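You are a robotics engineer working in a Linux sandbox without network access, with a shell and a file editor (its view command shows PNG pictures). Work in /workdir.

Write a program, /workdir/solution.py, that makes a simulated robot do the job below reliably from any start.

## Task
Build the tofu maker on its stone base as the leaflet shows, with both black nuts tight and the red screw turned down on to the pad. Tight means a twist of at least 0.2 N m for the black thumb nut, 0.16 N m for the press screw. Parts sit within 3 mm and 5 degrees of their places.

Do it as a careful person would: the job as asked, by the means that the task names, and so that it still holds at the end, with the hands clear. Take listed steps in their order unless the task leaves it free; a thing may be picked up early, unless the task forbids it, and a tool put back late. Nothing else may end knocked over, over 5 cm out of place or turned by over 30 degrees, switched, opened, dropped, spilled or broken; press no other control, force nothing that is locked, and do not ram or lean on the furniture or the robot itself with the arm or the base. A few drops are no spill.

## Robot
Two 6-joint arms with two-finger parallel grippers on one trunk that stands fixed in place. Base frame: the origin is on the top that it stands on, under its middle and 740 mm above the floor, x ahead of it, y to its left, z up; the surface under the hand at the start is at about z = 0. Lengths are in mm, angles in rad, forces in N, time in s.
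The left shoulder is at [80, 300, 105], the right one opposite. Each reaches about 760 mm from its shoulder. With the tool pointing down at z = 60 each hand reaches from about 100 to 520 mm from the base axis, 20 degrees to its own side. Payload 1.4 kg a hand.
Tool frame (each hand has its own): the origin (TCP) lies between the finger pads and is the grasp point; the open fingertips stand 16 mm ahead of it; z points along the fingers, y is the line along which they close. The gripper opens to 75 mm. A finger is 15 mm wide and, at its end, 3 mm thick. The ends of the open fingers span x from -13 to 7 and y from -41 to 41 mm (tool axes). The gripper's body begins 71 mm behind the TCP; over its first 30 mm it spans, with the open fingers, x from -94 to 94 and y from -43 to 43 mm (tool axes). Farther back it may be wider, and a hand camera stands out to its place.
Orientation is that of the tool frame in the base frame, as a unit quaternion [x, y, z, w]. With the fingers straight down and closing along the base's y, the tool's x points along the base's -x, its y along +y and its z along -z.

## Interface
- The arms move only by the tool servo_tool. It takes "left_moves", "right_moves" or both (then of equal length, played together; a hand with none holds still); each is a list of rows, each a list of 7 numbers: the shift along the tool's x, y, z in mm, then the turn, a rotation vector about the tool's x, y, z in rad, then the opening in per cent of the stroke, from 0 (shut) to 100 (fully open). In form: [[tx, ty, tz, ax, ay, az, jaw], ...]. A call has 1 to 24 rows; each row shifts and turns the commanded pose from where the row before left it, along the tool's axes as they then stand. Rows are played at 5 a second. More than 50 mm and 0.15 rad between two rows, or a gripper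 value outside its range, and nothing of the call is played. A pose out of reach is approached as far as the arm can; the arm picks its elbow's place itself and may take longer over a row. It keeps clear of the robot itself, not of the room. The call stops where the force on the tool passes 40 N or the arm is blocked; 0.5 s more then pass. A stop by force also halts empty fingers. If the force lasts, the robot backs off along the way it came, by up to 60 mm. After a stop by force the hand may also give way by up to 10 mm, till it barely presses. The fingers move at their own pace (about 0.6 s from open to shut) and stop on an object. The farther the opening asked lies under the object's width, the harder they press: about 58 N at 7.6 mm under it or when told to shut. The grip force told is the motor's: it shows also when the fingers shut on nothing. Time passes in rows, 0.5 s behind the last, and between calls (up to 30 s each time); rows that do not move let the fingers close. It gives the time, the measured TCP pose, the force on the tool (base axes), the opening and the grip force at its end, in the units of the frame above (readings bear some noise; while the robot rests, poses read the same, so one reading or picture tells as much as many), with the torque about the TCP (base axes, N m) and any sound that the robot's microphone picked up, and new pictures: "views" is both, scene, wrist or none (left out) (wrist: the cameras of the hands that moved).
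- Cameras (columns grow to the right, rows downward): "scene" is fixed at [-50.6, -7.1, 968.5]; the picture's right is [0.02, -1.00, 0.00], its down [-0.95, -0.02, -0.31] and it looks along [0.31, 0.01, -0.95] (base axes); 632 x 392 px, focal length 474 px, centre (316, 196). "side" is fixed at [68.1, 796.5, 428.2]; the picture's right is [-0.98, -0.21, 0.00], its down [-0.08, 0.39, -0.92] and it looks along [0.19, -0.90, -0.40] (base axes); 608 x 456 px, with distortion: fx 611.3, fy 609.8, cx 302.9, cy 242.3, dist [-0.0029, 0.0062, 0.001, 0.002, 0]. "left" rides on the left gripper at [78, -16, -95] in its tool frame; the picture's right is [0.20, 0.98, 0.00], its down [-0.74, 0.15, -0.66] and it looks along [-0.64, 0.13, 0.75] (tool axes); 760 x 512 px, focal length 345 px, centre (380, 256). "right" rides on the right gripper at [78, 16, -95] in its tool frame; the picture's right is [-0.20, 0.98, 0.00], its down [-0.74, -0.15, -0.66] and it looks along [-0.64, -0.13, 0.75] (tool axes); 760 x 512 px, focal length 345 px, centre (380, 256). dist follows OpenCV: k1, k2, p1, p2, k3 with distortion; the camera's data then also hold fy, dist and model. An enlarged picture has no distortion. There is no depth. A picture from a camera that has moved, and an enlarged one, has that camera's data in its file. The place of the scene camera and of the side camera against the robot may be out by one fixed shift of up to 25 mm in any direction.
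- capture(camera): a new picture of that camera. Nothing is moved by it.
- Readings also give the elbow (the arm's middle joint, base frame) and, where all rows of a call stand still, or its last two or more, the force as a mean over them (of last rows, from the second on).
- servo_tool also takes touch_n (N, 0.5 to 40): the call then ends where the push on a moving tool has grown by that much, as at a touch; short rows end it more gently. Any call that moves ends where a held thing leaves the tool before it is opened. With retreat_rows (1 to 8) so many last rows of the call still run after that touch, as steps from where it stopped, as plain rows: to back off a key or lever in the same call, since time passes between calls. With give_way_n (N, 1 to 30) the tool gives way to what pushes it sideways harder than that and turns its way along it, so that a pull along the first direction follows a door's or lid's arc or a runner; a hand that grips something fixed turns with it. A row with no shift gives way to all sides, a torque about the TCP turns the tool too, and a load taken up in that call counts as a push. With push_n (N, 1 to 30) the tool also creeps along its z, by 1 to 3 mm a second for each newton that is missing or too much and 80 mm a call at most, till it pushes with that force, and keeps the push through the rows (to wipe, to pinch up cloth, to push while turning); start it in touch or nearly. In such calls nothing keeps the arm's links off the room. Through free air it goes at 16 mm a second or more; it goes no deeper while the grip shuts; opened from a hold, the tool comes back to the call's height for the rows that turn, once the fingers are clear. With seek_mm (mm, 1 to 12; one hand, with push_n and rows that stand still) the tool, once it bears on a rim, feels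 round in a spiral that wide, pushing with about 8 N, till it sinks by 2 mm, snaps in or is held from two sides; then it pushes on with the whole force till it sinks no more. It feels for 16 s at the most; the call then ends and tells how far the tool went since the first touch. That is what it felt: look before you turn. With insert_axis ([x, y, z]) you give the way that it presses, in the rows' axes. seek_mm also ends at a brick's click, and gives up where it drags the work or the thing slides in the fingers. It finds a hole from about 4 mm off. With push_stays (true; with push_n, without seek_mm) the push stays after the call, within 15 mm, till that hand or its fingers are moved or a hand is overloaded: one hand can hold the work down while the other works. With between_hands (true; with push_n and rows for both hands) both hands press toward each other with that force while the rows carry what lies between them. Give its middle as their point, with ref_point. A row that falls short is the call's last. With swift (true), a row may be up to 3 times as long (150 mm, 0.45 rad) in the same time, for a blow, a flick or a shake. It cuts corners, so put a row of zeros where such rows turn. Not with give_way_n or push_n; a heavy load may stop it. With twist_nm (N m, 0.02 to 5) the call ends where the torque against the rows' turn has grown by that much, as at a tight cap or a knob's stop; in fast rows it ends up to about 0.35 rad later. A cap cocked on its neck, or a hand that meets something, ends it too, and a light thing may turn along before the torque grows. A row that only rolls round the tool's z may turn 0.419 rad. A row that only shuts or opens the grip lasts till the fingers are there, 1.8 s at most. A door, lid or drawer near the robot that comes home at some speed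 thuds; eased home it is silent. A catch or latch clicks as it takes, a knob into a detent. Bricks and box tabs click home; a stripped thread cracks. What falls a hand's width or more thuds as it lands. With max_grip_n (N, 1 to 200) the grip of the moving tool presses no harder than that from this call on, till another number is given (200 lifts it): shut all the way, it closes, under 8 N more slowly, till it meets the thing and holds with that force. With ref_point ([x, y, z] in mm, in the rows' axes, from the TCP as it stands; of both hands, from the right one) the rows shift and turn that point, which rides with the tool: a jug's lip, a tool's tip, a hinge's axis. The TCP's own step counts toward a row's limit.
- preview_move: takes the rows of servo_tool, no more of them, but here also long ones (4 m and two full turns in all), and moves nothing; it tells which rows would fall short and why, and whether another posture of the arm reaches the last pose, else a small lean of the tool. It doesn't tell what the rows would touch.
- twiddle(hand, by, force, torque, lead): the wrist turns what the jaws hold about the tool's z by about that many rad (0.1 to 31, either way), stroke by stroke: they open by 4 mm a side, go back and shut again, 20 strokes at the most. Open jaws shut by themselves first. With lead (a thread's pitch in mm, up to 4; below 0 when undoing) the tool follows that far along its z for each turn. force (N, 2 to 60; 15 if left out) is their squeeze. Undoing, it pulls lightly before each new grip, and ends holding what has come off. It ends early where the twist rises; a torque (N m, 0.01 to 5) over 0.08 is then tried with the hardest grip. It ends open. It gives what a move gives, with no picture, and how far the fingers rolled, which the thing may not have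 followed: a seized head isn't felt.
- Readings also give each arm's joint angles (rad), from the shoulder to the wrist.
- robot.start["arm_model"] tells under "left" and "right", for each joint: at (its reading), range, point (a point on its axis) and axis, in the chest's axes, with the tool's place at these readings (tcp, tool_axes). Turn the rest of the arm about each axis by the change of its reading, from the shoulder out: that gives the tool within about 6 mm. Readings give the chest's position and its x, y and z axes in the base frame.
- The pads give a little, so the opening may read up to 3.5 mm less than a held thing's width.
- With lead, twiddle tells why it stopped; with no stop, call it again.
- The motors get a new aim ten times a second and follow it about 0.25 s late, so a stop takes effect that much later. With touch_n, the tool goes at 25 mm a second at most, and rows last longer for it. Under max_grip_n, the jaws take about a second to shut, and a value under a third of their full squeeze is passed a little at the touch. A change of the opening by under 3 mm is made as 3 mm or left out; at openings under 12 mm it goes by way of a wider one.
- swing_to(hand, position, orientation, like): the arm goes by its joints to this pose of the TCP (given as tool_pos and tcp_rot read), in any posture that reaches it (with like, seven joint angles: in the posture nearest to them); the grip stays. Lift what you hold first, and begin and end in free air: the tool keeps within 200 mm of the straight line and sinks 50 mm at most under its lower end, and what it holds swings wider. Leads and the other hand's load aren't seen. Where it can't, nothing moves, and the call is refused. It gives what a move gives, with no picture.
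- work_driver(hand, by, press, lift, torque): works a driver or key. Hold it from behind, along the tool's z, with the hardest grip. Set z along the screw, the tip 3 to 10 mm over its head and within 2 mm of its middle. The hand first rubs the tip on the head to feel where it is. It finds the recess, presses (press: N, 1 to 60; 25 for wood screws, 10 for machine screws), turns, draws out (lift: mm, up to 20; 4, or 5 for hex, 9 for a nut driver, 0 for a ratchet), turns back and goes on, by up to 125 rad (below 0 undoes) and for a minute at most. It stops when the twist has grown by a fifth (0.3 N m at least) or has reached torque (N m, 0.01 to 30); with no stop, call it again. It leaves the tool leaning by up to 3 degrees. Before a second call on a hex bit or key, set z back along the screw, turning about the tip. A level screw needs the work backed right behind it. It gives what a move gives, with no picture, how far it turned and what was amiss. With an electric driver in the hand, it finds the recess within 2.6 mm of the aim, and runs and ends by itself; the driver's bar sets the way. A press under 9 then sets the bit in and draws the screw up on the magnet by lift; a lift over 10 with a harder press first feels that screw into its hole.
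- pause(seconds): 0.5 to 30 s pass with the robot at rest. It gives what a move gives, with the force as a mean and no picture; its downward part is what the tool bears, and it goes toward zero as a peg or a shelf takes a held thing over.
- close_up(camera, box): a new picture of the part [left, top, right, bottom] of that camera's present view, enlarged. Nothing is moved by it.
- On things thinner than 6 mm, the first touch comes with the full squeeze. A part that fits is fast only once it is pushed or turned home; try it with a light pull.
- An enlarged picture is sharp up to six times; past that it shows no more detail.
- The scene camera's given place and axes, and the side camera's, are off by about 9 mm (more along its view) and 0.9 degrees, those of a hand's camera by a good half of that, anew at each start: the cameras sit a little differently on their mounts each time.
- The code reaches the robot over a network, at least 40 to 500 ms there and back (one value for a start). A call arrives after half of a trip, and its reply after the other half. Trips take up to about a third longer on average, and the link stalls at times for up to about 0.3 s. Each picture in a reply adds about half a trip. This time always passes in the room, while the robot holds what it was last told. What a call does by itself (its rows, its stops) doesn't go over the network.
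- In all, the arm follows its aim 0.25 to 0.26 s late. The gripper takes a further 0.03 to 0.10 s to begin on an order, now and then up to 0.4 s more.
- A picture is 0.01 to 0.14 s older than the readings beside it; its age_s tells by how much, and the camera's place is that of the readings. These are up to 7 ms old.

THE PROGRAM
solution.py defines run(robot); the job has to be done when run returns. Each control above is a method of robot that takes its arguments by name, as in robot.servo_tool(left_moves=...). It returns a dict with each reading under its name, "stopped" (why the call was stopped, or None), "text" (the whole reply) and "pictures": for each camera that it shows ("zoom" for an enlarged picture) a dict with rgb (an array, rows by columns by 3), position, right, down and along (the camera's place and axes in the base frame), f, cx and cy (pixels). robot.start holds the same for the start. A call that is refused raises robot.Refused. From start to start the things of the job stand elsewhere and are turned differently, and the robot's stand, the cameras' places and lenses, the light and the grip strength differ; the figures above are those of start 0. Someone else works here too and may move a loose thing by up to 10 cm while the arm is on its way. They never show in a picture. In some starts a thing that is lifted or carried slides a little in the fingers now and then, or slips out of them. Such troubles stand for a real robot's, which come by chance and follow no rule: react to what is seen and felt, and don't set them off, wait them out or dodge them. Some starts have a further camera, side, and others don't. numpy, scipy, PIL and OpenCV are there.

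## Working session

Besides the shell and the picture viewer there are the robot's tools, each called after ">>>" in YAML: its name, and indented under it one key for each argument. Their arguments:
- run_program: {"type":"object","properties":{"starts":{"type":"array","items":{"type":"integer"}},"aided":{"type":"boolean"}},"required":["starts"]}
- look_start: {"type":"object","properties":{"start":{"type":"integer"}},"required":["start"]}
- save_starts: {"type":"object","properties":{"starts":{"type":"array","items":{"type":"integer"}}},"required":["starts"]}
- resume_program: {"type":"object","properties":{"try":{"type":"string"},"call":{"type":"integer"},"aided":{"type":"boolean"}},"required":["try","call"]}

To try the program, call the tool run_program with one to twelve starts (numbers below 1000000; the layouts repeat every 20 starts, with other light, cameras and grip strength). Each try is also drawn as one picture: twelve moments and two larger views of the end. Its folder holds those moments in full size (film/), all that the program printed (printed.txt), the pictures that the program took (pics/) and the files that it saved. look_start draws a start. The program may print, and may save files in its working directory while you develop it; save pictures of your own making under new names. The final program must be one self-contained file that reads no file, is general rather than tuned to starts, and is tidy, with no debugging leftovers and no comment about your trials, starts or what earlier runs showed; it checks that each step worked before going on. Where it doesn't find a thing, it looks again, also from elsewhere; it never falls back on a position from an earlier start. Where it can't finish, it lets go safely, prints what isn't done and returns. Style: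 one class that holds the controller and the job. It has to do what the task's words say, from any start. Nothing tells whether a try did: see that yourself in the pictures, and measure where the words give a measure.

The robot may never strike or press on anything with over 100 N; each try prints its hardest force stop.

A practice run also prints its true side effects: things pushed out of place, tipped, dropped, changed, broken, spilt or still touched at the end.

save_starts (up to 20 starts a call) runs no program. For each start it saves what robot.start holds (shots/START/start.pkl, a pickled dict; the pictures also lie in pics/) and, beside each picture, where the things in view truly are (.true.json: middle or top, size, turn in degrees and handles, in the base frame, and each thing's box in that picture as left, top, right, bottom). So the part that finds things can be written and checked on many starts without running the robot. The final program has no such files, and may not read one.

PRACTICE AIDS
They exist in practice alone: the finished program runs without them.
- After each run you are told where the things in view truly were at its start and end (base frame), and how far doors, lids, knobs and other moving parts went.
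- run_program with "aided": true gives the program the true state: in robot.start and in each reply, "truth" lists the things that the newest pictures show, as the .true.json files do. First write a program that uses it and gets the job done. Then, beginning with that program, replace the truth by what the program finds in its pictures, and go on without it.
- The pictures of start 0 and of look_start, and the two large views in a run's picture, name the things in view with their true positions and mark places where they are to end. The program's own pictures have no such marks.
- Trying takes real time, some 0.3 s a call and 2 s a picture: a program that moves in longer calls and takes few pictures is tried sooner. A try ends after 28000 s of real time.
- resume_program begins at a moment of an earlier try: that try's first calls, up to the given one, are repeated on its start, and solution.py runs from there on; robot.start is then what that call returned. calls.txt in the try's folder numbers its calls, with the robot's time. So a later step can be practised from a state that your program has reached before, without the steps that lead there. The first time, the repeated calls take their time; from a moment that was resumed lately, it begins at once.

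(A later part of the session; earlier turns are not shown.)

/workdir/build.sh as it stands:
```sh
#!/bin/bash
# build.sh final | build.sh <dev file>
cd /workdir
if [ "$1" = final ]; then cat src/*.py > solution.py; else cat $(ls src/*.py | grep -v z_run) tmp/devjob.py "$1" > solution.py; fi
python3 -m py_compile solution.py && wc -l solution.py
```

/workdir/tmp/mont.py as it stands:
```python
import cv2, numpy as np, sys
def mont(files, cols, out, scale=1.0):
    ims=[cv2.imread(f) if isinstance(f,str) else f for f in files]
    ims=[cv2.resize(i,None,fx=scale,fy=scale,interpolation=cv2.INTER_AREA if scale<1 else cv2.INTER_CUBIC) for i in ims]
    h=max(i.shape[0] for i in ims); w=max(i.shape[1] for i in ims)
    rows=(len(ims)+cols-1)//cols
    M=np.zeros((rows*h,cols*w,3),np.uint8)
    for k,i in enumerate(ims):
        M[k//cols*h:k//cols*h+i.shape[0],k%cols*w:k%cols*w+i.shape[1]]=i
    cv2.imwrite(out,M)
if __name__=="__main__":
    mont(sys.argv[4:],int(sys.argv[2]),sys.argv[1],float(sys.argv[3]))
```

```bash
cd /workdir && cat src/h_handle.py tmp/devjob.py tmp/t2.py tmp/dev.py
```

```text
    # ------------------------------------------------------------ picking and placing

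    def room_for(self, arm, tool, opening, skip, rises):
        """The clearance and the joints' room with the tool at a pose and at heights above it; None if out of reach."""
        least, room, angles = 12.0, np.inf, None
        for rise in rises:
            angles = angles_for(arm, shifted(tool, Z * rise), angles, 2.5 * DEG)
            if angles is None:
                return None
            room = min(room, joint_room(arm, angles))
        for rise in rises:
            angles = angles_for(arm, shifted(tool, Z * rise), angles)
            least = self.clearance(arm, angles, opening, skip, None, least)
        return least, room

    def plan_hold(self, arm, thing, place, goal, entry=0.0):
        """The best way for an arm to take a thing at one pose and set it at another, or None."""
        spec = HOLDS[thing.kind]
        wide, narrow = min(STROKE, spec.width + 18), spec.width + 8
        best = None
        for lean in spec.leans:
            for shift in spec.shifts:
                grip = hand_pose((shift, 0, spec.height), 0, lean * DEG)
                ends = []
                for where, opening, rises in ((place, wide, (4, 25, 50)), (goal, narrow, (4, entry / 2, entry + 8))):
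                    options = [(-np.inf, None)]
                    for spin in spec.spins:
                        turned = flat_pose(0, 0, 0, spin * DEG)
                        room = self.room_for(arm, where @ turned @ grip, opening, [thing], rises)
                        if room and room[0] > 2:
                            options.append((-30 / room[0] - 15 * DEG / room[1], turned))
                    ends.append(max(options, key=lambda option: option[0]))
                merit = ends[0][0] + ends[1][0] - 0.05 * lean - 0.02 * abs(shift)
                if merit > (best.merit if best else -np.inf):
                    best = SimpleNamespace(merit=merit, grip=grip, take=ends[0][1], put=ends[1][1], wide=wide)
        return best

    def steer(self, arm, wanted, within, tries=5, pace=12.0):
        """Looks and corrects till the tool is near the pose that wanted() gives: within (level mm, upright mm, deg)."""
        for attempt in range(tries + 1):
            miss = gap(arm.tool.local, wanted())
            if (np.array([np.hypot(*miss[:2]), abs(miss[2]), np.linalg.norm(miss[3:]) / DEG]) < within).all():
                return True
            if attempt < tries:
                self.glide(arm, wanted(), pace, look=True)
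        return False

    def pick(self, arm, thing, hold):
        """Takes a thing and lifts it; tells whether it is in the hand."""
        def over(rise):
            return lambda: shifted(thing.local @ hold.take @ hold.grip, Z * rise)

        arm.jaw = hold.wide
        self.travel(arm, over(50)(), look=True)
        self.steer(arm, over(25), (2.5, 4, 2))
        self.steer(arm, over(0), (2, 1.5, 1.5))
        self.set_jaw(arm, 0, rest=2)
        slide = between(np.eye(4), inverse(arm.tool.local) @ thing.local @ hold.take @ hold.grip) * (1, 0, 1, 0, 1, 0)
        in_hand = nudged(np.eye(4), slide) @ inverse(hold.grip)
        self.relocate(thing, in_hand, ON_TABLE, arm.tool)
        thing.slack, thing.usual = carried(spread(1.2, 0.5, 1.2, 1, 2, 1), in_hand), 0.75
        arm.held = thing
        self.glide(arm, shifted(arm.tool.local, Z * 35), 10, look=True)
        return True

    def tool_for(self, arm, goal, rise=0.0):
        """The tool's pose that brings what it holds to a goal, or that far above it."""
        return shifted(goal @ inverse(arm.held.local), Z * rise)

    def let_go(self, arm, spread_mm=8.0):
        """Opens the fingers, rises, and looks at what was set down."""
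        thing = arm.held
        self.glide(arm, arm.tool.local, free=False)
        self.set_jaw(arm, min(STROKE, arm.opening + spread_mm + 2), rest=2)
        self.relocate(thing, world(thing), spread(1.5, 1.5, 1.5, 1.5, 1.5, 1.5))
        arm.held = None
        self.glide(arm, true_pose(arm, self.lifted(arm, arm.tool.local, arm.tool.local[2, 3] + 35, arm.angles)), 10, look=True)

    def lower(self, arm, goal, entry):
        """Lowers what is held into the place that goal() gives; tells whether it got there."""
        self.travel(arm, self.tool_for(arm, goal(), entry + 8), look=True)
        self.steer(arm, lambda: self.tool_for(arm, goal(), entry + 3), (0.8, 1.5, 0.6))
        stuck = 0
        while stuck < 10:
            height = world(arm.held)[2, 3] - goal()[2, 3]
            step = 6 if stuck else 10
            if stuck:
                size = 1.0 + 0.5 * stuck
                ring = [shifted(self.tool_for(arm, goal(), height - step), size * np.array([np.cos(a), np.sin(a), 0]))
                        for a in np.arange(9) * np.pi / 4 + stuck]
                self.follow(arm, path_through(arm, ring + [self.tool_for(arm, goal(), height - step)], arm.angles), 3, True, False)
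            else:
                self.glide(arm, self.tool_for(arm, goal(), max(height - step, -4)), 3, look=True, free=False)
            miss = gap(goal(), world(arm.held))
            log("   lower", stuck, d6(miss), arm.force)
            if miss[2] < 0.8:
                return True
            stuck = stuck + 1 if height - miss[2] < 2 else 0
        return False

    def stand_down(self, arm, goal):
        """Sets what is held on the table."""
        self.travel(arm, self.tool_for(arm, goal, 25), look=True)
        self.steer(arm, lambda: self.tool_for(arm, goal, 5), (3, 2.5, 1))
        for _ in range(4):
            self.glide(arm, self.tool_for(arm, goal, -3), 3, look=True, free=False)
            if world(arm.held)[2, 3] < 0.8:
                break
        self.let_go(arm)

    def park(self, arm):
        side = 1 if arm is self.left else -1
        goal = hand_pose((290, side * 370, 220), side * 10 * DEG, 22 * DEG)
        if np.linalg.norm(goal[:3, 3] - arm.tool.local[:3, 3]) > 30:
            self.travel(arm, goal)

    def plan_ferry(self, thing, goal):
        """A free spot on the table where the right hand can set a thing for the left hand, and the right hand's hold."""
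        spots = []
        for x in np.arange(170, 361, 20.0):
            for y in np.arange(-140, 61, 20.0):
                for yaw in np.arange(0, 180, 30) * DEG if len(HOLDS[thing.kind].spins) == 2 else [0.0]:
                    spot, room = flat_pose(x, y, 0, yaw), 40.0
                    reach = max(np.hypot(x - 60, y - 300), np.hypot(x - 60, y + 300))
                    for body in self.things + self.obstacles:
                        if body is not thing:
                            room = distance_between(body.shape, world(body), thing.shape, spot, room)
                    if room > 12:
                        spots.append((reach + 2000 / room, spot))
        plans = []
        for cost, spot in sorted(spots, key=lambda entry: entry[0])[:150]:
            taking = self.plan_hold(self.left, thing, spot, goal, HOLDS[thing.kind].entry)
            bringing = taking and self.plan_hold(self.right, thing, thing.local, spot, 17)
            if bringing:
                plans.append((taking.merit + bringing.merit - cost / 100, spot, bringing))
                if len(plans) == 8:
                    break
        if not plans:
            raise Trouble("there is no spot where both hands reach the " + thing.kind)
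        return max(plans, key=lambda plan: plan[0])[1:]

    def fetch(self, thing, goal):
        """Gets a thing into the left hand, by way of the right one if need be; gives the hold."""
        hold = self.plan_hold(self.left, thing, thing.local, goal, HOLDS[thing.kind].entry)
        if hold is None:
            spot, hold = self.plan_ferry(thing, goal)
            log("ferry", spot[:2, 3], yaw_of(spot) / DEG, hold.merit)
            self.park(self.left)
            self.pick(self.right, thing, hold)
            self.stand_down(self.right, spot @ hold.put)
            hold = self.plan_hold(self.left, thing, thing.local, goal, HOLDS[thing.kind].entry)
        log("hold", thing.kind, hold.merit, hold.grip[:3, 3], np.arccos(-hold.grip[2, 2]) / DEG)
        self.park(self.right)
        self.pick(self.left, thing, hold)
        return hold

    def set_in(self, kind, goal):
        """Fetches a part and sets it at the place that goal() gives."""
        thing = max(self.named(kind, False), key=lambda thing: thing.local[1, 3])
        hold = self.fetch(thing, goal())
        done = self.lower(self.left, lambda: goal() @ hold.put, HOLDS[kind].entry)
        self.let_go(self.left)
        thing.placed = True
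        log("SET", kind, done, d6(gap(goal() @ hold.put, thing.local)))

    def named(self, kind, placed=None):
        return [thing for thing in self.things if thing.kind == kind and placed in (None, thing.placed)]

    # ------------------------------------------------------------ the job

    def on_base(self, x, y, z, yaw=0.0):
        return self.named("base")[0].local @ flat_pose(x, y, z, yaw)

    def over_base(self, thing, point=(0, 0, 0)):
        """Where a point of a thing lies in the base's frame."""
        return apply(inverse(self.on_base(0, 0, 0)) @ world(thing), point)

    def plate_place(self):
        return self.on_base(0, 0, SLAB_TOP)

    def long_wall_place(self, side):
        """Midway between plate and rail, and in line with the other long wall."""
        others = [self.over_base(wall)[0] for wall in self.named("long wall", True)]
        plate = self.over_base(self.named("plate")[0])
        return self.on_base(np.clip(sum(others[:1]), -1, 1), side * LONG_WALL_Y + np.clip(plate[1], -1, 1) / 2, SLAB_TOP)

    def short_wall_place(self, end):
        """Across the notches of both long walls."""
        notches = [max((self.over_base(wall, (way * SHORT_WALL_X, 0, 45)) for way in (1, -1)), key=lambda p: end * p[0])
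                   for wall in self.named("long wall")]
        middle, across = np.mean(notches, axis=0), notches[0] - notches[1]
        return self.on_base(*middle[:2], SLAB_TOP, np.arctan2(across[1], across[0]))

    def board_place(self):
        x, y = (np.mean([self.over_base(wall, Z * 55)[axis] for wall in self.named(kind)])
                for axis, kind in enumerate(("short wall", "long wall")))
        return self.on_base(x, y, SLAB_TOP + WALL_HEIGHT - 12)

    def pad_place(self):
        return self.on_base(*self.over_base(self.named("board")[0], Z * 32)[:2], SLAB_TOP + WALL_HEIGHT + 20)

    def beam_place(self):
        return self.on_base(0, 0, SHOULDER)


# ======================= dev only
import pickle, time, traceback
np.set_printoptions(precision=1,suppress=True,linewidth=170)
NAMES={'tofu maker base':'base','drain plate':'plate','long mould wall':'long wall','short mould wall':'short wall','pressing board':'board','pressure pad':'pad','cross beam':'beam','black thumb nut':'nut','press screw':'screw','drying rack':'rack','screw stand':'stand'}
SHORT={'base':'B','plate':'P','long wall':'L','short wall':'S','board':'Bd','pad':'Pd','beam':'Bm','nut':'N','screw':'Sc','stand':'St','rack':'R','leaflet':'Lf'}
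def d6(v): return np.r_[v[:3],v[3:]/DEG]
LOG=[None]
def log(*a):
    if LOG[0] is None: LOG[0]=open('log.txt','w')
    print(*a,file=LOG[0],flush=True)
def overlay(view,bodies,blockers,scale=1):
    im=cv2.resize(view.rgb[...,::-1],None,fx=scale,fy=scale,interpolation=cv2.INTER_CUBIC).copy()
    for b in bodies:
        s=outline(view,b,blockers)
        for p,a,l,lb in zip(s.pixel,s.along,s.length,s.limb):
            q=[tuple((((p+k*a*min(l,14)*0.25)+0.5)*scale*16-8).astype(int).tolist()) for k in(-1,1)]
            cv2.line(im,q[0],q[1],(0,255,0) if lb else (255,255,0),1,cv2.LINE_AA,4)
    return im
class Counting:
    def __init__(s,r): s._r=r; s.n=0; s.start=r.start; s.Refused=r.Refused; s.last=r.start; s.truth=r.start.get('truth')
    def __getattr__(s,k):
        f=getattr(s._r,k)
        def g(**kw):
            s.n+=1; r=f(**kw)
            if 't' in r: s.last=r
            if r.get('truth'): s.truth=r['truth']
            extra=[l for l in r['text'].split('\n') if not l.startswith(('t:','left_','right_','chest','left joints','right joints','taken'))]
            if extra and k!='preview_move': log(f'  #{s.n} TEXT',extra)
            return r
        return g
class Dev(TofuBuilder):
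    def __init__(s,robot):
        s.npic=0
        super().__init__(Counting(robot))
    def from_truth(s):
        for t in s.robot.start['truth']:
            if t['name'] in NAMES:
                k=NAMES[t['name']]
                s.add_thing(k,flat_pose(*t['centre'][:2],t['foot_top_z'][0],t['yaw']*DEG),spread(1,1,1,3,3,3) if k=='screw' else spread(1,1,.6,.8,.3,1) if 'wall' in k else spread(1,1,.05,.03,.03,1))
    def observe(s,views,*a,**k):
        r=super().observe(views,*a,**k)
        s.npic+=1
        cv2.imwrite(f'o{s.robot.n:04d}.jpg',overlay(views[0],s.things,s.blockers()))
        log(f'  #{s.robot.n} t={s.robot.last["t"]} seen',' '.join(f"{SHORT[b.kind]}{int(b.share*100)}{'' if any(b is x for x in r) else '!'}" for b in s.things if b.share and b.parent is None))
        return r
    def track(s,arm):
        h=arm.held.local; super().track(arm); d=d6(between(np.eye(4),arm.held.local@inverse(h)))
        log(f'  #{s.robot.n} held {arm.held.kind} {arm.held.share:.2f} op {arm.opening} grip {s.robot.last[arm.hand+"_grip_force"]}',d,'SLID' if np.abs(d).max()>3 else '')
    def follow(s,arm,path,*a,**k):
        r=super().follow(arm,path,*a,**k)
        log(f'#{s.robot.n} {arm.hand} at',arm.tool.local[:3,3],'miss',d6(gap(arm.tool.local,true_pose(arm,path[-1]))),'F',arm.force,arm.stopped or '')
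        return r
    def begin(s):
        s.from_truth(); L,R=s.arms; st=s.robot.start
        s.obstacles.append(new_frame(np.eye(4),None,hull_shape([(x,y,z) for y in(-340,190) for x,z in((500,0),(700,0),(650,265),(700,265))],box_corners((-55,-55,0),(55,55,100)),box_corners((-80,-30,0),(30,30,400)))))
        for a in s.arms: log('mount',s.calibrate(a,[st['pictures'][a.hand]]),a.camera.local[:3,3])
        for a in s.arms: s.observe([new_view(st['pictures'][a.hand],a.camera)])
        s.travel(R,hand_pose((220,-260,200),10*DEG,20*DEG),True); s.park(R)
        s.travel(L,hand_pose((260,160,220),-20*DEG,22*DEG),True)
    def dump(s,name):
        r=s.robot; s.robot=None; v=[(a,a.__dict__.pop('view',None)) for a in s.arms]
        pickle.dump(s.__dict__,open(name+'.pkl','wb')); s.robot=r; log('DUMP',name,'call',r.n); print('dump',name,r.n)
        for a,x in v: a.view=x
    def load(s,f):
        r=s.robot; s.__dict__.update(pickle.load(open(f,'rb'))); s.robot=r; s.left,s.right=s.arms
        for t in s.things: t.shape=SHAPES[t.kind]
def run(robot):
    s=Dev(robot)
    try:
        s.begin()
        s.set_in('plate',s.plate_place); s.dump('plate')
        for side in (1,-1): s.set_in('long wall',lambda:s.long_wall_place(side))
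        s.dump('long')
        for end in (1,-1): s.set_in('short wall',lambda:s.short_wall_place(end))
        s.dump('short')
        s.set_in('board',s.board_place); s.set_in('pad',s.pad_place); s.dump('pad')
        s.set_in('beam',s.beam_place); s.dump('beam')
    except Exception: traceback.print_exc(file=LOG[0]); traceback.print_exc()
import pickle,sys,glob,json,time,os
_src=''.join(open(_f).read() for _f in sorted(glob.glob('/workdir/src/*.py'))+['/workdir/tmp/devjob.py'] if 'z_run' not in _f)
open('/workdir/tmp/all.py','w').write(_src); exec(compile(_src,'/workdir/tmp/all.py','exec'))
from mont import mont
def load_start(k):
    s=pickle.load(open(f'/workdir/shots/{k}/start.pkl','rb'))
    tr={}
    for f in sorted(glob.glob(f'/workdir/shots/{k}/pics/*.true.json')):
        for t in json.load(open(f))['things']: tr[(t['name'],*t['centre'])]=t
    s['truth']=list(tr.values()); return s
```

```bash
cd /workdir && ./build.sh tmp/t2.py
```

```text
1376 solution.py
```

View /workdir/start0/pics/000_scene.png

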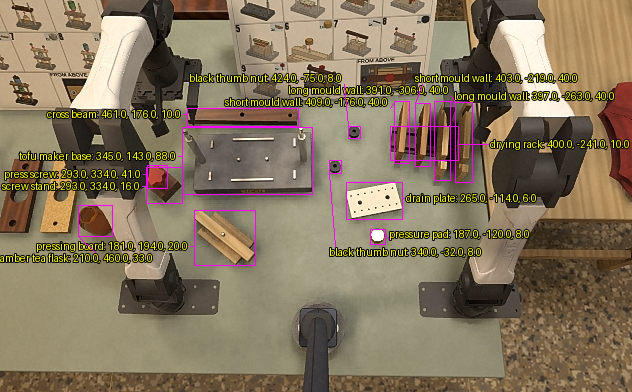

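>>> run_program:
  starts: [1]
  aided: true

```text
start 1: the program ran to its end; ended at 307 s after 114 calls; force stops 0; side effects: none; picture: runs/011_start1/film.png
truly, at the start (base frame, mm): tofu maker base middle [331.0, 126.0, 88.0], turned -90.0 degrees; drain plate middle [260.0, -80.0, 6.0], turned -102.0 degrees; long mould wall middle [324.0, -277.0, 40.0], turned -2.0 degrees; short mould wall middle [327.0, -189.0, 40.0], turned -2.0 degrees; long mould wall middle [323.0, -321.0, 40.0], turned -2.0 degrees; short mould wall middle [325.0, -233.0, 40.0], turned -2.0 degrees; pressing board middle [185.0, 210.0, 20.0], turned -74.0 degrees; pressure pad middle [181.0, -17.0, 8.0], turned -82.0 degrees; cross beam middle [449.0, 133.0, 10.0], turned -89.0 degrees; black thumb nut middle [405.0, -52.0, 8.0], turned -109.0 degrees; black thumb nut middle [456.0, -91.0, 8.0], turned -97.0 degrees; press screw middle [365.0, 339.0, 41.0], turned -98.0 degrees; screw stand middle [365.0, 339.0, 16.0], turned -98.0 degrees; drying rack middle [325.0, -255.0, 10.0], turned -2.0 degrees; green leaf glass middle [305.0, 460.0, 38.0], turned -90.0 degrees; amber tea flask middle [210.0, 460.0, 33.0], turned -90.0 degrees
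truly, at the end (base frame, mm): tofu maker base middle [331.0, 126.0, 88.0], turned -90.0 degrees; drain plate middle [330.0, 126.0, 38.0], turned -90.0 degrees; long mould wall middle [369.0, 125.0, 66.0], turned 90.0 degrees; short mould wall middle [327.0, -189.0, 40.0], turned -1.0 degrees; long mould wall middle [220.0, 128.0, 23.0], turned 76.0 degrees; short mould wall middle [325.0, -233.0, 40.0], turned -2.0 degrees; pressing board middle [178.0, 213.0, 20.0], turned -82.0 degrees; pressure pad middle [181.0, -17.0, 8.0], turned -82.0 degrees; cross beam middle [449.0, 133.0, 10.0], turned -89.0 degrees; black thumb nut middle [405.0, -52.0, 8.0], turned -109.0 degrees; black thumb nut middle [456.0, -91.0, 8.0], turned -97.0 degrees; press screw middle [365.0, 339.0, 41.0], turned -98.0 degrees; drying rack middle [325.0, -255.0, 10.0], turned -2.0 degrees; screw stand middle [365.0, 339.0, 16.0], turned -98.0 degrees; green leaf glass middle [305.0, 460.0, 38.0], turned -90.0 degrees; tofu maker leaflet middle [602.0, -71.0, 133.0], turned -94.0 degrees
dump plate 21
dump long 114
Traceback (most recent call last):
  File "solution.py", line 1372, in run
    for end in (1,-1): s.set_in('short wall',lambda:s.short_wall_place(end))
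                       ~~~~~~~~^^^^^^^^^^^^^^^^^^^^^^^^^^^^^^^^^^^^^^^^^^^^^
  File "solution.py", line 1253, in set_in
    hold = self.fetch(thing, goal())
  File "solution.py", line 1239, in fetch
    spot, hold = self.plan_ferry(thing, goal)
                 ~~~~~~~~~~~~~~~^^^^^^^^^^^^^
  File "solution.py", line 1232, in plan_ferry
    raise Trouble("there is no spot where both hands reach the " + thing.kind)
<run_path>.Trouble: there is no spot where both hands reach the short wall
```

```bash
cd /workdir && cat runs/011_start1/log.txt | cut -c1-200
```

```text
mount 0.792286237779681 [ 62.9 -16.4 -87.9]
mount 0.7899342364628423 [ 75.6  10.1 -96.2]
  #0 t=0.0 seen B76 Bm96 Sc74 St91
  #0 t=0.0 seen L83 S86 L79 S84 N71
  #1 t=4.9 seen B77 P92 L85 S78 L78 S82 Bm92 N83
#1 right at [ 215.8 -260.   201.2] miss [ 1.5  0.2 -1.8  0.2  0.1  0.3] F [ 0.9 -1.9  2.4] 
#2 right at [ 288.6 -371.   218.9] miss [ 1.6  0.8  1.2 -0.4 -0.2 -0.2] F [-1.7  1.6 -3.2] 
#3 left at [397.  297.6 218.9] miss [-0.4 -2.8  1.1 -0.  -0.1  0.2] F [-0.7 -0.6 -2.1] 
  #4 t=12.2 seen B77 P94 L65 S82 S91 Bm96 N90 N72 Sc74 St82
#4 left at [257.4 157.8 219. ] miss [ 1.3  1.8 -0.6  0.1 -0.1  0.1] F [2.9 0.5 2.5] 
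hold plate -11.277290319775165 [ 0.   0.  19.5] 0.0
#5 left at [259.1 -76.2 220.8] miss [ 0.6 -4.1 -1.7 -0.2 -0.1  0.1] F [-1.4  5.1 -3.6] 
  #6 t=19.2 seen P89 L69 S73 L65 S67 Pd79 N53
#6 left at [263.3 -78.6  66.2] miss [-4.3 -0.4  0.3  0.4  0.3  0. ] F [ 3.6 -6.2  1. ] 
  #7 t=21.4 seen P89 L74 S65 S65 Pd71
#7 left at [260.3 -81.2  42.6] miss [-0.6  2.   1.  -0.  -0.2 -0.2] F [ 1.7 -3.6  1.2] 
  #8 t=23.4 seen P83 L83 S70 S64 Pd74
#8 left at [260.4 -79.7  17.7] miss [-0.4 -0.4  1.6  0.   0.2  0.3] F [ 3.6 -4.   0. ] 
  #9 t=24.9 seen P83 L87 S75 S66 Pd74
#9 left at [260.  -79.9  20.6] miss [-0.2 -0.3 -0.5 -0.1  0.1  0.3] F [-1.1  4.3 -1.3] 
  #11 held plate 0.86 op 58.7 grip 52.2 [ 0.3  0.   0.   0.1  0.  -0. ] 
  #11 t=28.9 seen L53 S67 S52 Pd78 N44
#11 left at [259.7 -80.5  53.4] miss [-0.3 -0.2  2.7 -0.3 -0.1  0.1] F [-1.5  4.2 -2.3] 
#12 left at [260.2 -78.6 237. ] miss [ 0.4 -1.1  8.  -1.4 -0.9 -0.1] F [ 3.5 -6.3  4.2] 
#13 left at [330.1 130.3 245.2] miss [ 0.8 -3.8 -0.2 -0.4  0.1 -0.4] F [ 1.  -1.6  0.2] 
  #14 held plate 0.90 op 58.7 grip 51.9 [-0.   0.  -0.1  0.   0.1 -0. ] 
  #14 t=38.4 seen B78 S59 Bd83 Bm98 N83
#14 left at [329.7 122.7  69.8] miss [ 0.7  3.8  0.6  0.3  0.3 -0. ] F [0.1 0.6 0.2] 
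  #15 held plate 0.89 op 58.7 grip 51.9 [ 0. -0. -0. -0. -0.  0.] 
  #15 t=39.8 seen B79 S58 Bd83 Bm98 N86
#15 left at [332.4 126.3  65.5] miss [-1.  -0.  -0.2  0.2 -0.1 -0.1] F [-1.4 -0.9  1.1] 
  #16 held plate 0.90 op 58.7 grip 52.1 [ 0. -0.  0.  0. -0. -0.] 
  #16 t=41.4 seen B74 S56 Bd85 Bm98 N84
#16 left at [331.3 126.3  64.3] miss [ 0.2  0.3  0.4  0.  -0.1  0. ] F [ 2.  -0.9 -0.3] 
  #17 held plate 0.91 op 58.7 grip 52.5 [ 0.  0.  0. -0. -0. -0.] 
  #17 t=43.8 seen B75 S54 Bd91 Bm98 N90
#17 left at [331.6 125.7  54.8] miss [-0.3  0.6 -0.5  0.2  0.  -0. ] F [-0.2 -0.4  0.9] 
   lower 0 [ 0.2 -0.7  1.7 -0.3 -0.1 -0. ] [-0.2 -0.4  0.9]
  #18 held plate 0.92 op 58.7 grip 51.9 [-0.1  0.   0.1 -0.  -0.   0. ] 
  #18 t=46.0 seen B75 S43 Bd87 Bm98 N93
#18 left at [331.7 125.5  53.1] miss [-0.3  0.8 -3.8  0.2  0.2  0.1] F [0.3 0.4 5.5] 
   lower 0 [ 0.4 -0.9 -0.1 -0.2 -0.2 -0. ] [0.3 0.4 5.5]
#19 left at [331.7 125.5  53.1] miss [-0.   0.  -0.1  0.   0.   0. ] F [0.5 0.6 4.6] 
  #21 t=51.0 seen B77 P95 S79 S92 Bd75 Bm98 N85 N84
#21 left at [334.4 124.1  88.9] miss [-2.7  0.9 -0.5  0.   0.4 -0.2] F [-1.   0.5 -0.7] 
SET plate True [ 0.4 -1.  -0.3 -0.3  0.1 -0. ]
DUMP plate call 21
ferry [210.  20.] 119.99999999999999 -6.477588039664888
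#22 left at [333.2 123.  218.9] miss [1.5 2.2 1.  0.3 0.5 0.2] F [ 2.1 -1.5 -0.1] 
#23 left at [288.9 369.6 220.8] miss [ 1.1  0.4 -0.8 -0.1 -0.1  0.4] F [ 2.1 -0.7  1.1] 
  #24 t=63.1 seen L82 S82 L82 S83 N72 N83
#24 right at [ 324.  -275.9  114.5] miss [-0.8 -1.8  1.7 -0.1  0.3 -0. ] F [-0.1 -0.9  0.8] 
  #25 t=65.3 seen L77 S82 L72 S81 N79
#25 right at [ 325.2 -276.3   90.9] miss [-1.3  0.   0.   0.   0.2 -0. ] F [0.5 0.6 1.1] 
  #26 t=67.6 seen L76 S81 L66 S83 N73
#26 right at [ 324.1 -277.    65.3] miss [ 0.3 -0.2  0.2  0.1 -0.3 -0.2] F [2.  0.1 1.8] 
  #28 held long wall 0.84 op 11.2 grip 52.5 [-0.1 -0.1  0.3 -0.3 -0.2 -0.1] 
  #28 t=71.5 seen S81 L80 S85 N80
#28 right at [ 326.3 -277.3   97.3] miss [-1.8  0.8  2.4  0.  -0.3 -0.2] F [-0.9  0.5 -2.7] 
#29 right at [ 325.8 -277.9  246.7] miss [ 0.1 -0.3  1.   0.1 -0.3 -0.1] F [1.7 0.7 2.7] 
#30 right at [209.   20.6 248.2] miss [ 0.9 -0.9 -0.4 -0.4 -0.1  0.3] F [-0.6 -0.9 -1.3] 
  #31 held long wall 0.78 op 11.2 grip 51.7 [ 1.1 -0.1  3.4 -0.1  0.3 -0.3] SLID
  #31 t=82.8 seen B70 P91 Pd78 Bm96 Sc70 St83
#31 right at [212.   18.4  78.3] miss [ 0.9 -1.3 -0.5 -0.4 -0.2 -0.3] F [0.2 0.1 0.2] 
  #32 held long wall 0.83 op 11.2 grip 52.3 [-0.  -0.   0.  -0.  -0.1 -0. ] 
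  #32 t=86.5 seen B73 P92 Pd80 Sc72 St87
#32 right at [206.3  20.7  61.5] miss [ 1.5  0.3  2.1  0.3 -0.  -0.3] F [ 2.5  3.8 -0.3] 
  #33 held long wall 0.82 op 11.2 grip 51.9 [-0. -0.  0.  0. -0. -0.] 
  #33 t=88.1 seen B72 P88 Pd79 Bm99 Sc70 St87
#33 right at [207.6  21.6  65.2] miss [ 1.  -0.  -1.   0.1 -0.2 -0.4] F [-0.8  1.1 -2. ] 
  #34 held long wall 0.83 op 11.2 grip 52.0 [-0.  -0.   0.1 -0.  -0.1  0. ] 
  #34 t=90.4 seen B73 P86 Pd82 Bm95 Sc74 St88
#34 right at [211.3  21.4  59.8] miss [-1.4 -0.8 -2.9 -0.3  0.   0.2] F [-0.8  0.7  1.2] 
#35 right at [211.5  21.3  59.7] miss [-0.1 -0.   0.1 -0.   0.   0.1] F [-1.1  1.5  0.1] 
  #37 t=95.2 seen B68 P88 L75 Bd67 Pd76 Bm96 Sc71 St85
#37 right at [212.3  20.   93.8] miss [-0.8  1.2  0.2  0.1 -0.1 -0.2] F [-0.6  0.1 -0.3] 
hold long wall -10.845977821818124 [ 0.  0. 56.] 0.0
#38 right at [216.1  21.8 220.7] miss [-2.9 -2.3 -0.7 -0.7  0.3 -0.2] F [3.  6.2 3.9] 
#39 right at [ 289.8 -369.7  220.3] miss [ 0.2 -0.4 -0.3  0.2 -0.1 -0.4] F [ 1.2  1.  -0.2] 
#40 left at [213.9  21.7 224.1] miss [-1.4 -1.2 -3.5  0.2  0.2 -0. ] F [-1.5  2.8 -2.6] 
  #41 t=109.1 seen B66 P94 L72 S52 S24! Pd76 Bm96
#41 left at [210.7  20.5 108.7] miss [ 1.9 -0.1 -3.2 -0.1  0.3 -0.3] F [ 1.5 -1.4  1.3] 
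  #42 t=111.7 seen B61 P92 L70 S60 Pd81 Bm94
#42 left at [211.6  20.8  81.4] miss [ 0.5 -0.1  0.  -0.1  0.1 -0.2] F [-0.5 -1.4  1.5] 
  #43 t=114.0 seen B51 P86 L78 S0! Pd80 Bm96
#43 left at [212.2  20.9  54.8] miss [-0.3  0.3  0.7  0.   0.   0.2] F [0.3 0.7 1.2] 
  #45 held long wall 0.81 op 11.2 grip 51.8 [-0.   0.  -0.3  0.3  0.5 -0.2] 
  #45 t=118.0 seen B62 P82 Pd79 Bm96
#45 left at [212.9  20.   85.2] miss [-1.1  0.2  4.3 -0.1  0.   0.1] F [ 0.   0.  -1.9] 
#46 left at [214.4  23.7 255.6] miss [-0.7 -3.1  0.6 -0.3 -0.3 -0.2] F [-0.2  0.1 -2.1] 
#47 left at [368.7 124.2 259.3] miss [ 0.4  1.3 -3.   0.2  0.   0. ] F [-3.7  2.5 -4.8] 
  #48 held long wall 0.90 op 11.2 grip 52.1 [-0.  -0.  -0.  -0.   0.1  0. ] 
  #48 t=126.9 seen B73 P94 Pd84 Bm96
#48 left at [369.5 123.5 112.4] miss [ 1.5  3.4 -6.2  0.4  0.8  0.2] F [ 2.7 -1.7  0.9] 
  #49 held long wall 0.91 op 11.2 grip 51.6 [ 0.  -0.  -0.1  0.   0.   0. ] 
  #49 t=128.5 seen B76 P94 Pd88 Bm95
#49 left at [369.3 124.1 101.7] miss [-1.4  0.5 -0.4  0.2  0.4  0.1] F [ 0.8 -0.7  0.6] 
  #50 held long wall 0.91 op 11.2 grip 52.0 [-0.   0.  -0.  -0.1 -0.   0. ] 
  #50 t=129.9 seen B76 P93 Pd87 Bm95
#50 left at [368.7 124.9 102.1] miss [-0.   0.3 -0.6  0.2 -0.  -0. ] F [-3.6  1.1 -2.1] 
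  #51 held long wall 0.90 op 11.2 grip 51.8 [-0.   0.  -0.  -0.1  0.   0. ] 
  #51 t=132.4 seen B73 P92 Pd87 Bm96
#51 left at [369.  125.1  93.3] miss [-0.   0.3 -1.2  0.1 -0.  -0.1] F [ 1.1 -0.3  2.9] 
   lower 0 [ 0.3 -0.4  7.2 -0.  -0.1 -0. ] [ 1.1 -0.3  2.9]
  #52 held long wall 0.84 op 11.2 grip 51.8 [ 0.  -0.   0.  -0.  -0.8 -0. ] 
  #52 t=134.9 seen B75 P93 Pd85 Bm97
#52 left at [369.  126.1  90.9] miss [ 0.1 -0.6 -7.1  0.1  0.1  0. ] F [ 2.2 -0.9  6.6] 
   lower 0 [ 0.4 -0.3  4.8 -1.  -0.2  0. ] [ 2.2 -0.9  6.6]
  #53 held long wall 0.87 op 11.2 grip 52.0 [-0.   0.   0.1 -0.2 -0.6  0. ] 
  #53 t=137.1 seen B76 P91 Pd88 Bm97
#53 left at [368.7 126.4  90.4] miss [-0.  -0.7 -8.3  0.9  0.5 -0.1] F [2.  0.8 6.8] 
   lower 0 [ 0.5 -0.4  4.1 -1.5 -0.7  0.1] [2.  0.8 6.8]
  #54 held long wall 0.88 op 11.2 grip 52.1 [ 0.1 -0.1  0.   0.1 -0.3 -0. ] 
  #54 t=140.0 seen B76 P94 Pd87 Bm97
#54 left at [368.7 125.8  91.9] miss [-0.1 -0.3 -7.8  0.5  1.  -0.1] F [0.6 0.1 3.5] 
   lower 1 [ 0.6 -0.4  5.5 -0.7 -0.9  0. ] [0.6 0.1 3.5]
  #55 held long wall 0.89 op 11.2 grip 52.0 [ 0.  -0.  -0.   0.  -0.1  0. ] 
  #55 t=143.1 seen B76 P94 Pd87 Bm97
#55 left at [368.8 125.5  91.9] miss [ 0.2 -0.1 -6.1  0.6  0.7  0. ] F [-3.5  3.1  0.1] 
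   lower 2 [ 0.5 -0.7  5.5 -0.7 -0.7  0. ] [-3.5  3.1  0.1]
  #56 held long wall 0.89 op 11.2 grip 51.9 [ 0.  -0.  -0.  -0.  -0.1  0. ] 
  #56 t=146.3 seen B76 P93 Pd87 Bm97
#56 left at [368.7 125.3  92.2] miss [-0.3  0.  -6.4  0.5  0.8 -0.1] F [-2.1  1.9  1.4] 
   lower 3 [ 0.5 -0.8  5.8 -0.6 -0.7  0.1] [-2.1  1.9  1.4]
  #57 held long wall 0.89 op 11.2 grip 52.4 [ 0.  -0.  -0.   0.1 -0.   0. ] 
  #57 t=149.9 seen B77 P94 Pd86 Bm96
#57 left at [369.5 124.8  92.5] miss [-0.3  0.7 -6.5  0.3  0.3 -0.1] F [-3.5  1.7  0.2] 
   lower 4 [ 0.7 -1.   6.2 -0.3 -0.3  0.2] [-3.5  1.7  0.2]
  #58 held long wall 0.89 op 11.2 grip 52.0 [ 0. -0. -0.  0. -0.  0.] 
  #58 t=153.8 seen B76 P95 Pd87 Bm97
#58 left at [369.2 125.2  92.5] miss [-0.3 -0.1 -5.8  0.2  0.5 -0.2] F [ 0.8 -2.1  3.1] 
   lower 5 [ 0.6 -0.8  6.2 -0.4 -0.5  0.1] [ 0.8 -2.1  3.1]
  #59 held long wall 0.89 op 11.2 grip 52.0 [ 0. -0. -0. -0. -0.  0.] 
  #59 t=157.8 seen B77 P95 Pd87 Bm96
#59 left at [369.1 125.2  92.1] miss [ 0.   0.6 -5.7  0.5  0.4 -0.2] F [ 2.8 -0.8  3.9] 
   lower 6 [ 0.6 -1.   5.8 -0.6 -0.4  0.2] [ 2.8 -0.8  3.9]
  #60 held long wall 0.89 op 11.2 grip 52.1 [ 0.  -0.  -0.   0.1 -0.   0. ] 
  #60 t=162.3 seen B77 P92 Pd85 Bm96
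#60 left at [369.4 124.   91.6] miss [-0.4  1.5 -5.6  0.8  0.4 -0.1] F [ 3.8 -1.1  3.5] 
   lower 7 [ 1.  -2.6  5.3 -1.  -0.3  0. ] [ 3.8 -1.1  3.5]
  #61 held long wall 0.89 op 11.2 grip 52.5 [ 0. -0. -0.  0. -0. -0.] 
  #61 t=167.1 seen B77 P95 Pd88 Bm97
#61 left at [369.4 124.3  91.9] miss [-0.4  1.8 -6.2  0.9  0.3 -0. ] F [-3.4  3.5 -0.2] 
   lower 8 [ 1.  -2.2  5.6 -0.8 -0.3  0.1] [-3.4  3.5 -0.2]
  #62 held long wall 0.90 op 11.2 grip 51.9 [-0. -0. -0.  0. -0. -0.] 
  #62 t=172.2 seen B78 P95 Pd87 Bm97
#62 left at [369.1 124.9  91.7] miss [-0.5  0.7 -5.7  0.8  0.6  0. ] F [-3.7  2.5 -0.8] 
   lower 9 [ 1.  -1.7  5.4 -0.9 -0.6  0. ] [-3.7  2.5 -0.8]
#63 left at [369.6 124.9  92.3] miss [-0.6  0.1 -0.5 -0.1 -0.1 -0. ] F [-0.3 -0.3  0.8] 
  #65 t=176.8 seen B79 P96 L88 Bd59 Pd84 Bm95 N83
#65 left at [372.2 124.9 127.7] miss [-1.8  0.6 -0.7  0.2  0.4  0.2] F [-1.9  1.5 -1.7] 
SET long wall False [ 0.8 -0.   4.8 -0.9 -0.   0.4]
ferry [230.   0.] 90.0 -6.476824074800513
#66 left at [373.6 124.8 220.7] miss [-1.2  1.2 -0.8  0.2  0.3  0.2] F [ 0.   1.9 -2.2] 
#67 left at [290.8 369.8 221.5] miss [-1.2 -0.1 -1.6 -0.3  0.1 -0.4] F [ 1.8 -0.7  1.5] 
  #68 t=187.9 seen S82 L77 S85 N78
#68 right at [ 323.2 -321.3  116.9] miss [ 0.   0.  -1.  -0.2 -0.1 -0.1] F [-0.4 -0.5  1.6] 
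  #69 t=190.1 seen S88 L77 S87 N65
#69 right at [ 323.4 -320.4   92.8] miss [-0.6 -0.6 -2.3 -0.1 -0.2  0. ] F [-0.4 -0.8  1.9] 
  #70 t=192.3 seen S94 L78 S86
#70 right at [ 321.8 -320.6   65.4] miss [ 1.1 -0.3  0.5 -0.1 -0.2 -0. ] F [0.1 0.3 1.1] 
  #72 held long wall 0.85 op 11.2 grip 52.5 [-0.  -0.1 -0.4  0.1 -0.  -0.3] 
  #72 t=196.1 seen S84 S87 N76
#72 right at [ 322.3 -320.7   97.4] miss [-0.3  0.   1.3 -0.  -0.2 -0.2] F [ 0.3  1.  -2.2] 
#73 right at [ 322.3 -321.   247.9] miss [-0.3 -0.2 -0.2  0.1 -0.1  0.1] F [ 2.1 -0.9  2.7] 
#74 right at [229.   -4.4 249.9] miss [ 1.   2.9 -2.2  0.2 -0.   0.2] F [0.4 3.3 1.9] 
  #75 held long wall 0.79 op 11.2 grip 52.0 [ 0.1 -0.  -0.2 -0.1  0.  -0. ] 
  #75 t=206.6 seen B68 P93 L72 Pd74 Bm94 N57
#75 right at [228.2  -0.3  80.3] miss [ 3.5 -1.9 -0.9 -0.5  0.1 -0.3] F [-0.3 -0.3  1.2] 
  #76 held long wall 0.85 op 11.2 grip 51.9 [-0.  -0.   0.2 -0.1  0.  -0. ] 
  #76 t=208.8 seen B70 P92 L76 Pd76 Bm94 N40!
#76 right at [228.1  -1.1  56.6] miss [ 0.6  0.6  2.5  0.1  0.1 -0.1] F [-1.8 -1.8 -0.4] 
  #77 held long wall 0.85 op 11.2 grip 51.6 [-0.  -0.   0.1 -0.  -0.  -0. ] 
  #77 t=210.4 seen B70 P94 L77 Pd76 Bm94 N44
#77 right at [229.   -2.4  56.6] miss [ 0.7  1.4  2.3  0.2 -0.   0.1] F [-1.6 -3.2 -1.5] 
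  #78 held long wall 0.85 op 11.2 grip 52.3 [-0.  -0.   0.2 -0.  -0.  -0. ] 
  #78 t=211.9 seen B69 P94 L75 Pd78 Bm94 N49
#78 right at [229.7  -3.5  57.3] miss [ 0.3  2.5  2.1  0.4 -0.2  0.1] F [-1.9 -3.6 -1.5] 
  #79 held long wall 0.85 op 11.2 grip 51.9 [-0.  -0.   0.1 -0.  -0.1 -0. ] 
  #79 t=214.2 seen B71 P92 L80 Pd77 Bm93 N44
#79 right at [230.1  -2.3  55.5] miss [-0.2  0.2 -3.8  0.   0.1  0.1] F [2.8 1.3 5. ] 
  #80 held long wall 0.85 op 11.2 grip 51.9 [-0.  -0.   0.1 -0.1 -0.1 -0. ] 
  #80 t=215.9 seen B70 P93 L79 Pd77 Bm94 N55
#80 right at [229.8  -2.4  54.9] miss [ 0.4  1.4 -2.7 -0.2  0.1  0.2] F [0.6 2.2 5.3] 
#81 right at [229.8  -2.5  54.8] miss [ 0.  0.  0. -0. -0. -0.] F [-0.2 -0.2  4.5] 
  #83 t=220.7 seen B66 P88 L75 L75 Bd81 Pd78 Bm94 N62
#83 right at [228.1  -6.7  84.2] miss [ 0.5  2.7  2.   0.1 -0.1 -0.3] F [ 0.4  0.7 -1.3] 
hold long wall -6.932817925096944 [ 0.  0. 56.] 10.000000000000012
#84 right at [228.8  -9.6 221.9] miss [-0.   2.1 -1.7  0.1 -0.1 -0.1] F [1.7 1.5 0. ] 
#85 right at [ 289.4 -371.8  221.8] miss [ 0.4  1.7 -1.6  0.   0.1 -0.2] F [3.1 0.  2.7] 
#86 left at [229.   -1.  223.6] miss [ 1.5 -0.5 -2.8  0.2 -0.1  0.1] F [-3.2  5.8 -5.7] 
  #87 t=234.2 seen B77 S82 L77 S66 Pd74 N84 N82
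#87 left at [227.    0.3 107. ] miss [ 2.2 -1.8 -2.1  0.1  0.  -0. ] F [ 1.1 -2.2  0.7] 
  #88 t=236.5 seen B76 S79 L76 S72 Pd77 N83 N78
#88 left at [233.3   1.   81.7] miss [-1.5 -1.5 -0.6  0.   0.5 -0.2] F [-0.7 -0.6  2. ] 
  #89 t=237.9 seen B74 S78 L78 S69 Pd81 N79 N79
#89 left at [230.5  -2.8  79.5] miss [-0.1  1.6  1.   0.2 -0.2  0.1] F [-0.4  1.  -0.3] 
  #90 t=240.0 seen B72 S76 L77 S46 Pd80 N76 N68
#90 left at [230.4  -0.4  56.9] miss [-0.1 -0.6 -1.   0.   0.1 -0.1] F [ 2.  -1.9  1.6] 
  #92 held long wall 0.75 op 11.2 grip 52.2 [ 7.9  0.3 -1.4 -2.9  1.6  0.1] SLID
  #92 t=243.9 seen B80 Pd78 N84 N77
#92 left at [230.9  -0.7  90.3] miss [-0.7  0.3  1.1 -0.2 -0.1  0.2] F [ 0.4 -0.7 -1.9] 
#93 left at [232.7   1.2 134.9] miss [-0.8 -1.4 -0.3  0.2  0.1  0.1] F [-1.9  2.6 -2.4] 
#94 left at [295.8 118.3 135.3] miss [-2.  -1.1 -0.6 -0.2  0.1  0.2] F [ 1.5 -3.   0.9] 
  #95 held long wall 0.77 op 11.2 grip 51.7 [-7.4 -0.2  1.6  5.   0.6 -1.1] SLID
  #95 t=251.1 seen B67 P95 L82 Pd84 Bm95
#95 left at [293.8 116.8 111. ] miss [ 0.3  0.2 -1.2  0.2 -0.1  0. ] F [ 2.6 -1.3  0.5] 
  #96 held long wall 0.84 op 11.2 grip 52.0 [-0.2  0.  -0.  -0.3 -0.6  0.3] 
  #96 t=253.8 seen B59 P94 L86 Bd88 Pd86 Bm98
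#96 left at [292.6 125.9 103.9] miss [ 0.8 -0.9  0.4  0.1 -0.1 -0.2] F [ 3.4 -2.1  0.4] 
  #97 held long wall 0.86 op 11.2 grip 52.1 [-0.5  0.2  0.3 -1.2 -1.8  0.7] 
  #97 t=255.3 seen B58 P95 L85 Bd86 Pd86 Bm98
#97 left at [294.2 126.  104.6] miss [-0.1 -0.1  0.  -0.1 -0.  -0.1] F [-2.   2.  -3.2] 
  #98 held long wall 0.88 op 11.2 grip 52.3 [ 0.  -0.1 -0.2 -0.1  0.3 -0. ] 
  #98 t=258.1 seen B58 P94 L86 Bd86 Pd86 Bm97
#98 left at [294.5 124.8 104. ] miss [-0.7  0.9  0.6  0.2  0.1 -0. ] F [-1.4  2.  -2.7] 
  #99 held long wall 0.88 op 11.2 grip 51.7 [ 0.  -0.  -0.1 -0.1  0.1 -0. ] 
  #99 t=259.6 seen B60 P95 L86 Bd88 Pd84 Bm93
#99 left at [294.4 124.9 105.4] miss [-0.8  1.  -1.1  0.1  0.1  0.1] F [-0.3 -0.4 -1.8] 
  #100 held long wall 0.88 op 11.2 grip 52.0 [ 0.  -0.  -0.1 -0.  -0.  -0. ] 
  #100 t=261.1 seen B56 P95 L85 Bd86 Pd83 Bm95
#100 left at [295.2 124.8 104.9] miss [-0.9  0.9 -0.3  0.1  0.2  0.1] F [ 2.5 -2.1  0.9] 
  #101 held long wall 0.88 op 11.2 grip 51.9 [ 0.  -0.  -0.1 -0.  -0.  -0. ] 
  #101 t=263.6 seen B58 P94 L84 Bd87 Pd86 Bm97
#101 left at [295.  125.9 100.4] miss [-0.9  0.4 -5.2  0.2  0.4  0.1] F [ 2.2 -1.4  8. ] 
   lower 0 [ 1.4 -0.2 11.2 -0.2 -0.5  0.1] [ 2.2 -1.4  8. ]
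  #102 held long wall 0.88 op 11.2 grip 52.4 [ 0.  -0.  -0.1 -0.1  0.  -0. ] 
  #102 t=266.0 seen B67 P95 L84 Bd84 Pd86 Bm95
#102 left at [294.8 125.8 100.2] miss [-0.7  0.1 -9.6  0.3  0.6 -0.2] F [ 2.9 -1.6 12.8] 
   lower 0 [ 1.3 -0.2 11.1 -0.2 -0.7  0.3] [ 2.9 -1.6 12.8]
  #103 held long wall 0.88 op 11.2 grip 52.4 [ 0.  -0.  -0.1 -0.   0.  -0. ] 
  #103 t=268.9 seen B65 P95 L85 Bd86 Pd86 Bm98
#103 left at [294.7 125.9 100.4] miss [-0.4  0.1 -6.3  0.3  0.8 -0.1] F [ 1.6 -1.9  4.4] 
   lower 1 [ 1.3 -0.2 11.2 -0.2 -0.8  0.3] [ 1.6 -1.9  4.4]
  #104 held long wall 0.86 op 11.2 grip 52.3 [ 0.  -0.  -0.1 -0.   0.  -0. ] 
  #104 t=271.9 seen B69 P95 L86 Bd85 Pd86 Bm98
#104 left at [295.2 125.7 100.3] miss [-1.1 -0.  -5.9  0.2  0.9 -0.1] F [-2.7  1.2  2.5] 
   lower 2 [ 1.8 -0.4 11.2 -0.2 -0.9  0.1] [-2.7  1.2  2.5]
  #105 held long wall 0.86 op 11.2 grip 52.1 [ 0.  -0.  -0.1 -0.   0.  -0. ] 
  #105 t=275.4 seen B71 P94 L87 Bd85 Pd86 Bm97
#105 left at [296.4 125.3 100.4] miss [-2.2  0.2 -6.3  0.3  0.5 -0.1] F [-1.8  0.1  2.6] 
   lower 3 [ 2.5 -0.8 11.4 -0.3 -0.5  0.1] [-1.8  0.1  2.6]
  #106 held long wall 0.86 op 11.2 grip 51.7 [ 0.  -0.  -0.1 -0.  -0.  -0. ] 
  #106 t=279.2 seen B70 P94 L87 Bd85 Pd85 Bm96
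#106 left at [297.  125.2 100.3] miss [-2.5  0.4 -5.9  0.3  0.7 -0.2] F [-2.2  0.5  1.4] 
   lower 4 [ 3.3 -1.  11.3 -0.3 -0.8  0.1] [-2.2  0.5  1.4]
  #107 held long wall 0.87 op 11.2 grip 52.0 [-0.  -0.  -0.  -0.  -0.1  0. ] 
  #107 t=283.1 seen B70 P94 L88 Bd85 Pd86 Bm98
#107 left at [296.6 124.5 100.4] miss [-2.6  0.8 -6.2  0.4  0.8 -0.2] F [ 3.  -2.5  4.6] 
   lower 5 [ 2.8 -1.9 11.4 -0.5 -0.7  0.1] [ 3.  -2.5  4.6]
  #108 held long wall 0.87 op 11.2 grip 52.4 [ 0.  -0.  -0.  -0.   0.1 -0. ] 
  #108 t=287.2 seen B66 P94 L86 Bd85 Pd85 Bm97
#108 left at [297.  125.6 100.5] miss [-1.8  1.2 -6.   0.8  1.2 -0.2] F [1.8 0.2 3.9] 
   lower 6 [ 3.9 -0.8 11.5 -0.6 -1.3  0.4] [1.8 0.2 3.9]
  #109 held long wall 0.87 op 11.2 grip 52.1 [ 0.  -0.  -0.  -0.   0.1 -0. ] 
  #109 t=291.8 seen B68 P95 L86 Bd87 Pd85 Bm98
#109 left at [297.2 124.4 100.2] miss [-3.   1.5 -5.9  0.4  1.1  0. ] F [ 3.6 -1.1  3.2] 
   lower 7 [ 3.8 -1.7 11.3 -0.3 -1.1  0. ] [ 3.6 -1.1  3.2]
  #110 held long wall 0.87 op 11.2 grip 52.3 [-0.  -0.  -0.  -0.   0.1  0. ] 
  #110 t=296.6 seen B67 P95 L85 Bd83 Pd85 Bm98
#110 left at [297.5 125.1 100.2] miss [-2.8  0.8 -5.7  0.2  1.4 -0.3] F [-2.5  2.5  2. ] 
   lower 8 [ 4.5 -0.9 11.4 -0.2 -1.5  0.3] [-2.5  2.5  2. ]
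  #111 held long wall 0.88 op 11.2 grip 52.1 [ 0. -0. -0. -0.  0. -0.] 
  #111 t=301.8 seen B67 P95 L86 Bd87 Pd87 Bm98
#111 left at [297.4 125.2 100.2] miss [-3.2  0.7 -5.9  0.2  1.2  0.1] F [-2.7  1.6  2.5] 
   lower 9 [ 4.1 -0.7 11.4 -0.2 -1.2 -0. ] [-2.7  1.6  2.5]
#112 left at [297.4 125.2 100.2] miss [-0.  0.  0. -0.  0. -0.] F [-3.1  1.9  2.4] 
  #114 t=306.6 seen B73 P96 L86 S79 L70 S88 Pd84 Bm96
#114 left at [299.  124.2 132.9] miss [-1.5  1.3 -1.3  0.1  0.3  0.1] F [ 1.3 -1.4 -0.4] 
SET long wall False [-1.2 -0.2  8.   0.1 -4.6  0.3]
DUMP long call 114
Traceback (most recent call last):
  File "solution.py", line 1372, in run
    for end in (1,-1): s.set_in('short wall',lambda:s.short_wall_place(end))
                       ~~~~~~~~^^^^^^^^^^^^^^^^^^^^^^^^^^^^^^^^^^^^^^^^^^^^^
  File "solution.py", line 1253, in set_in
    hold = self.fetch(thing, goal())
  File "solution.py", line 1239, in fetch
    spot, hold = self.plan_ferry(thing, goal)
                 ~~~~~~~~~~~~~~~^^^^^^^^^^^^^
  File "solution.py", line 1232, in plan_ferry
    raise Trouble("there is no spot where both hands reach the " + thing.kind)
<run_path>.Trouble: there is no spot where both hands reach the short wall
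```

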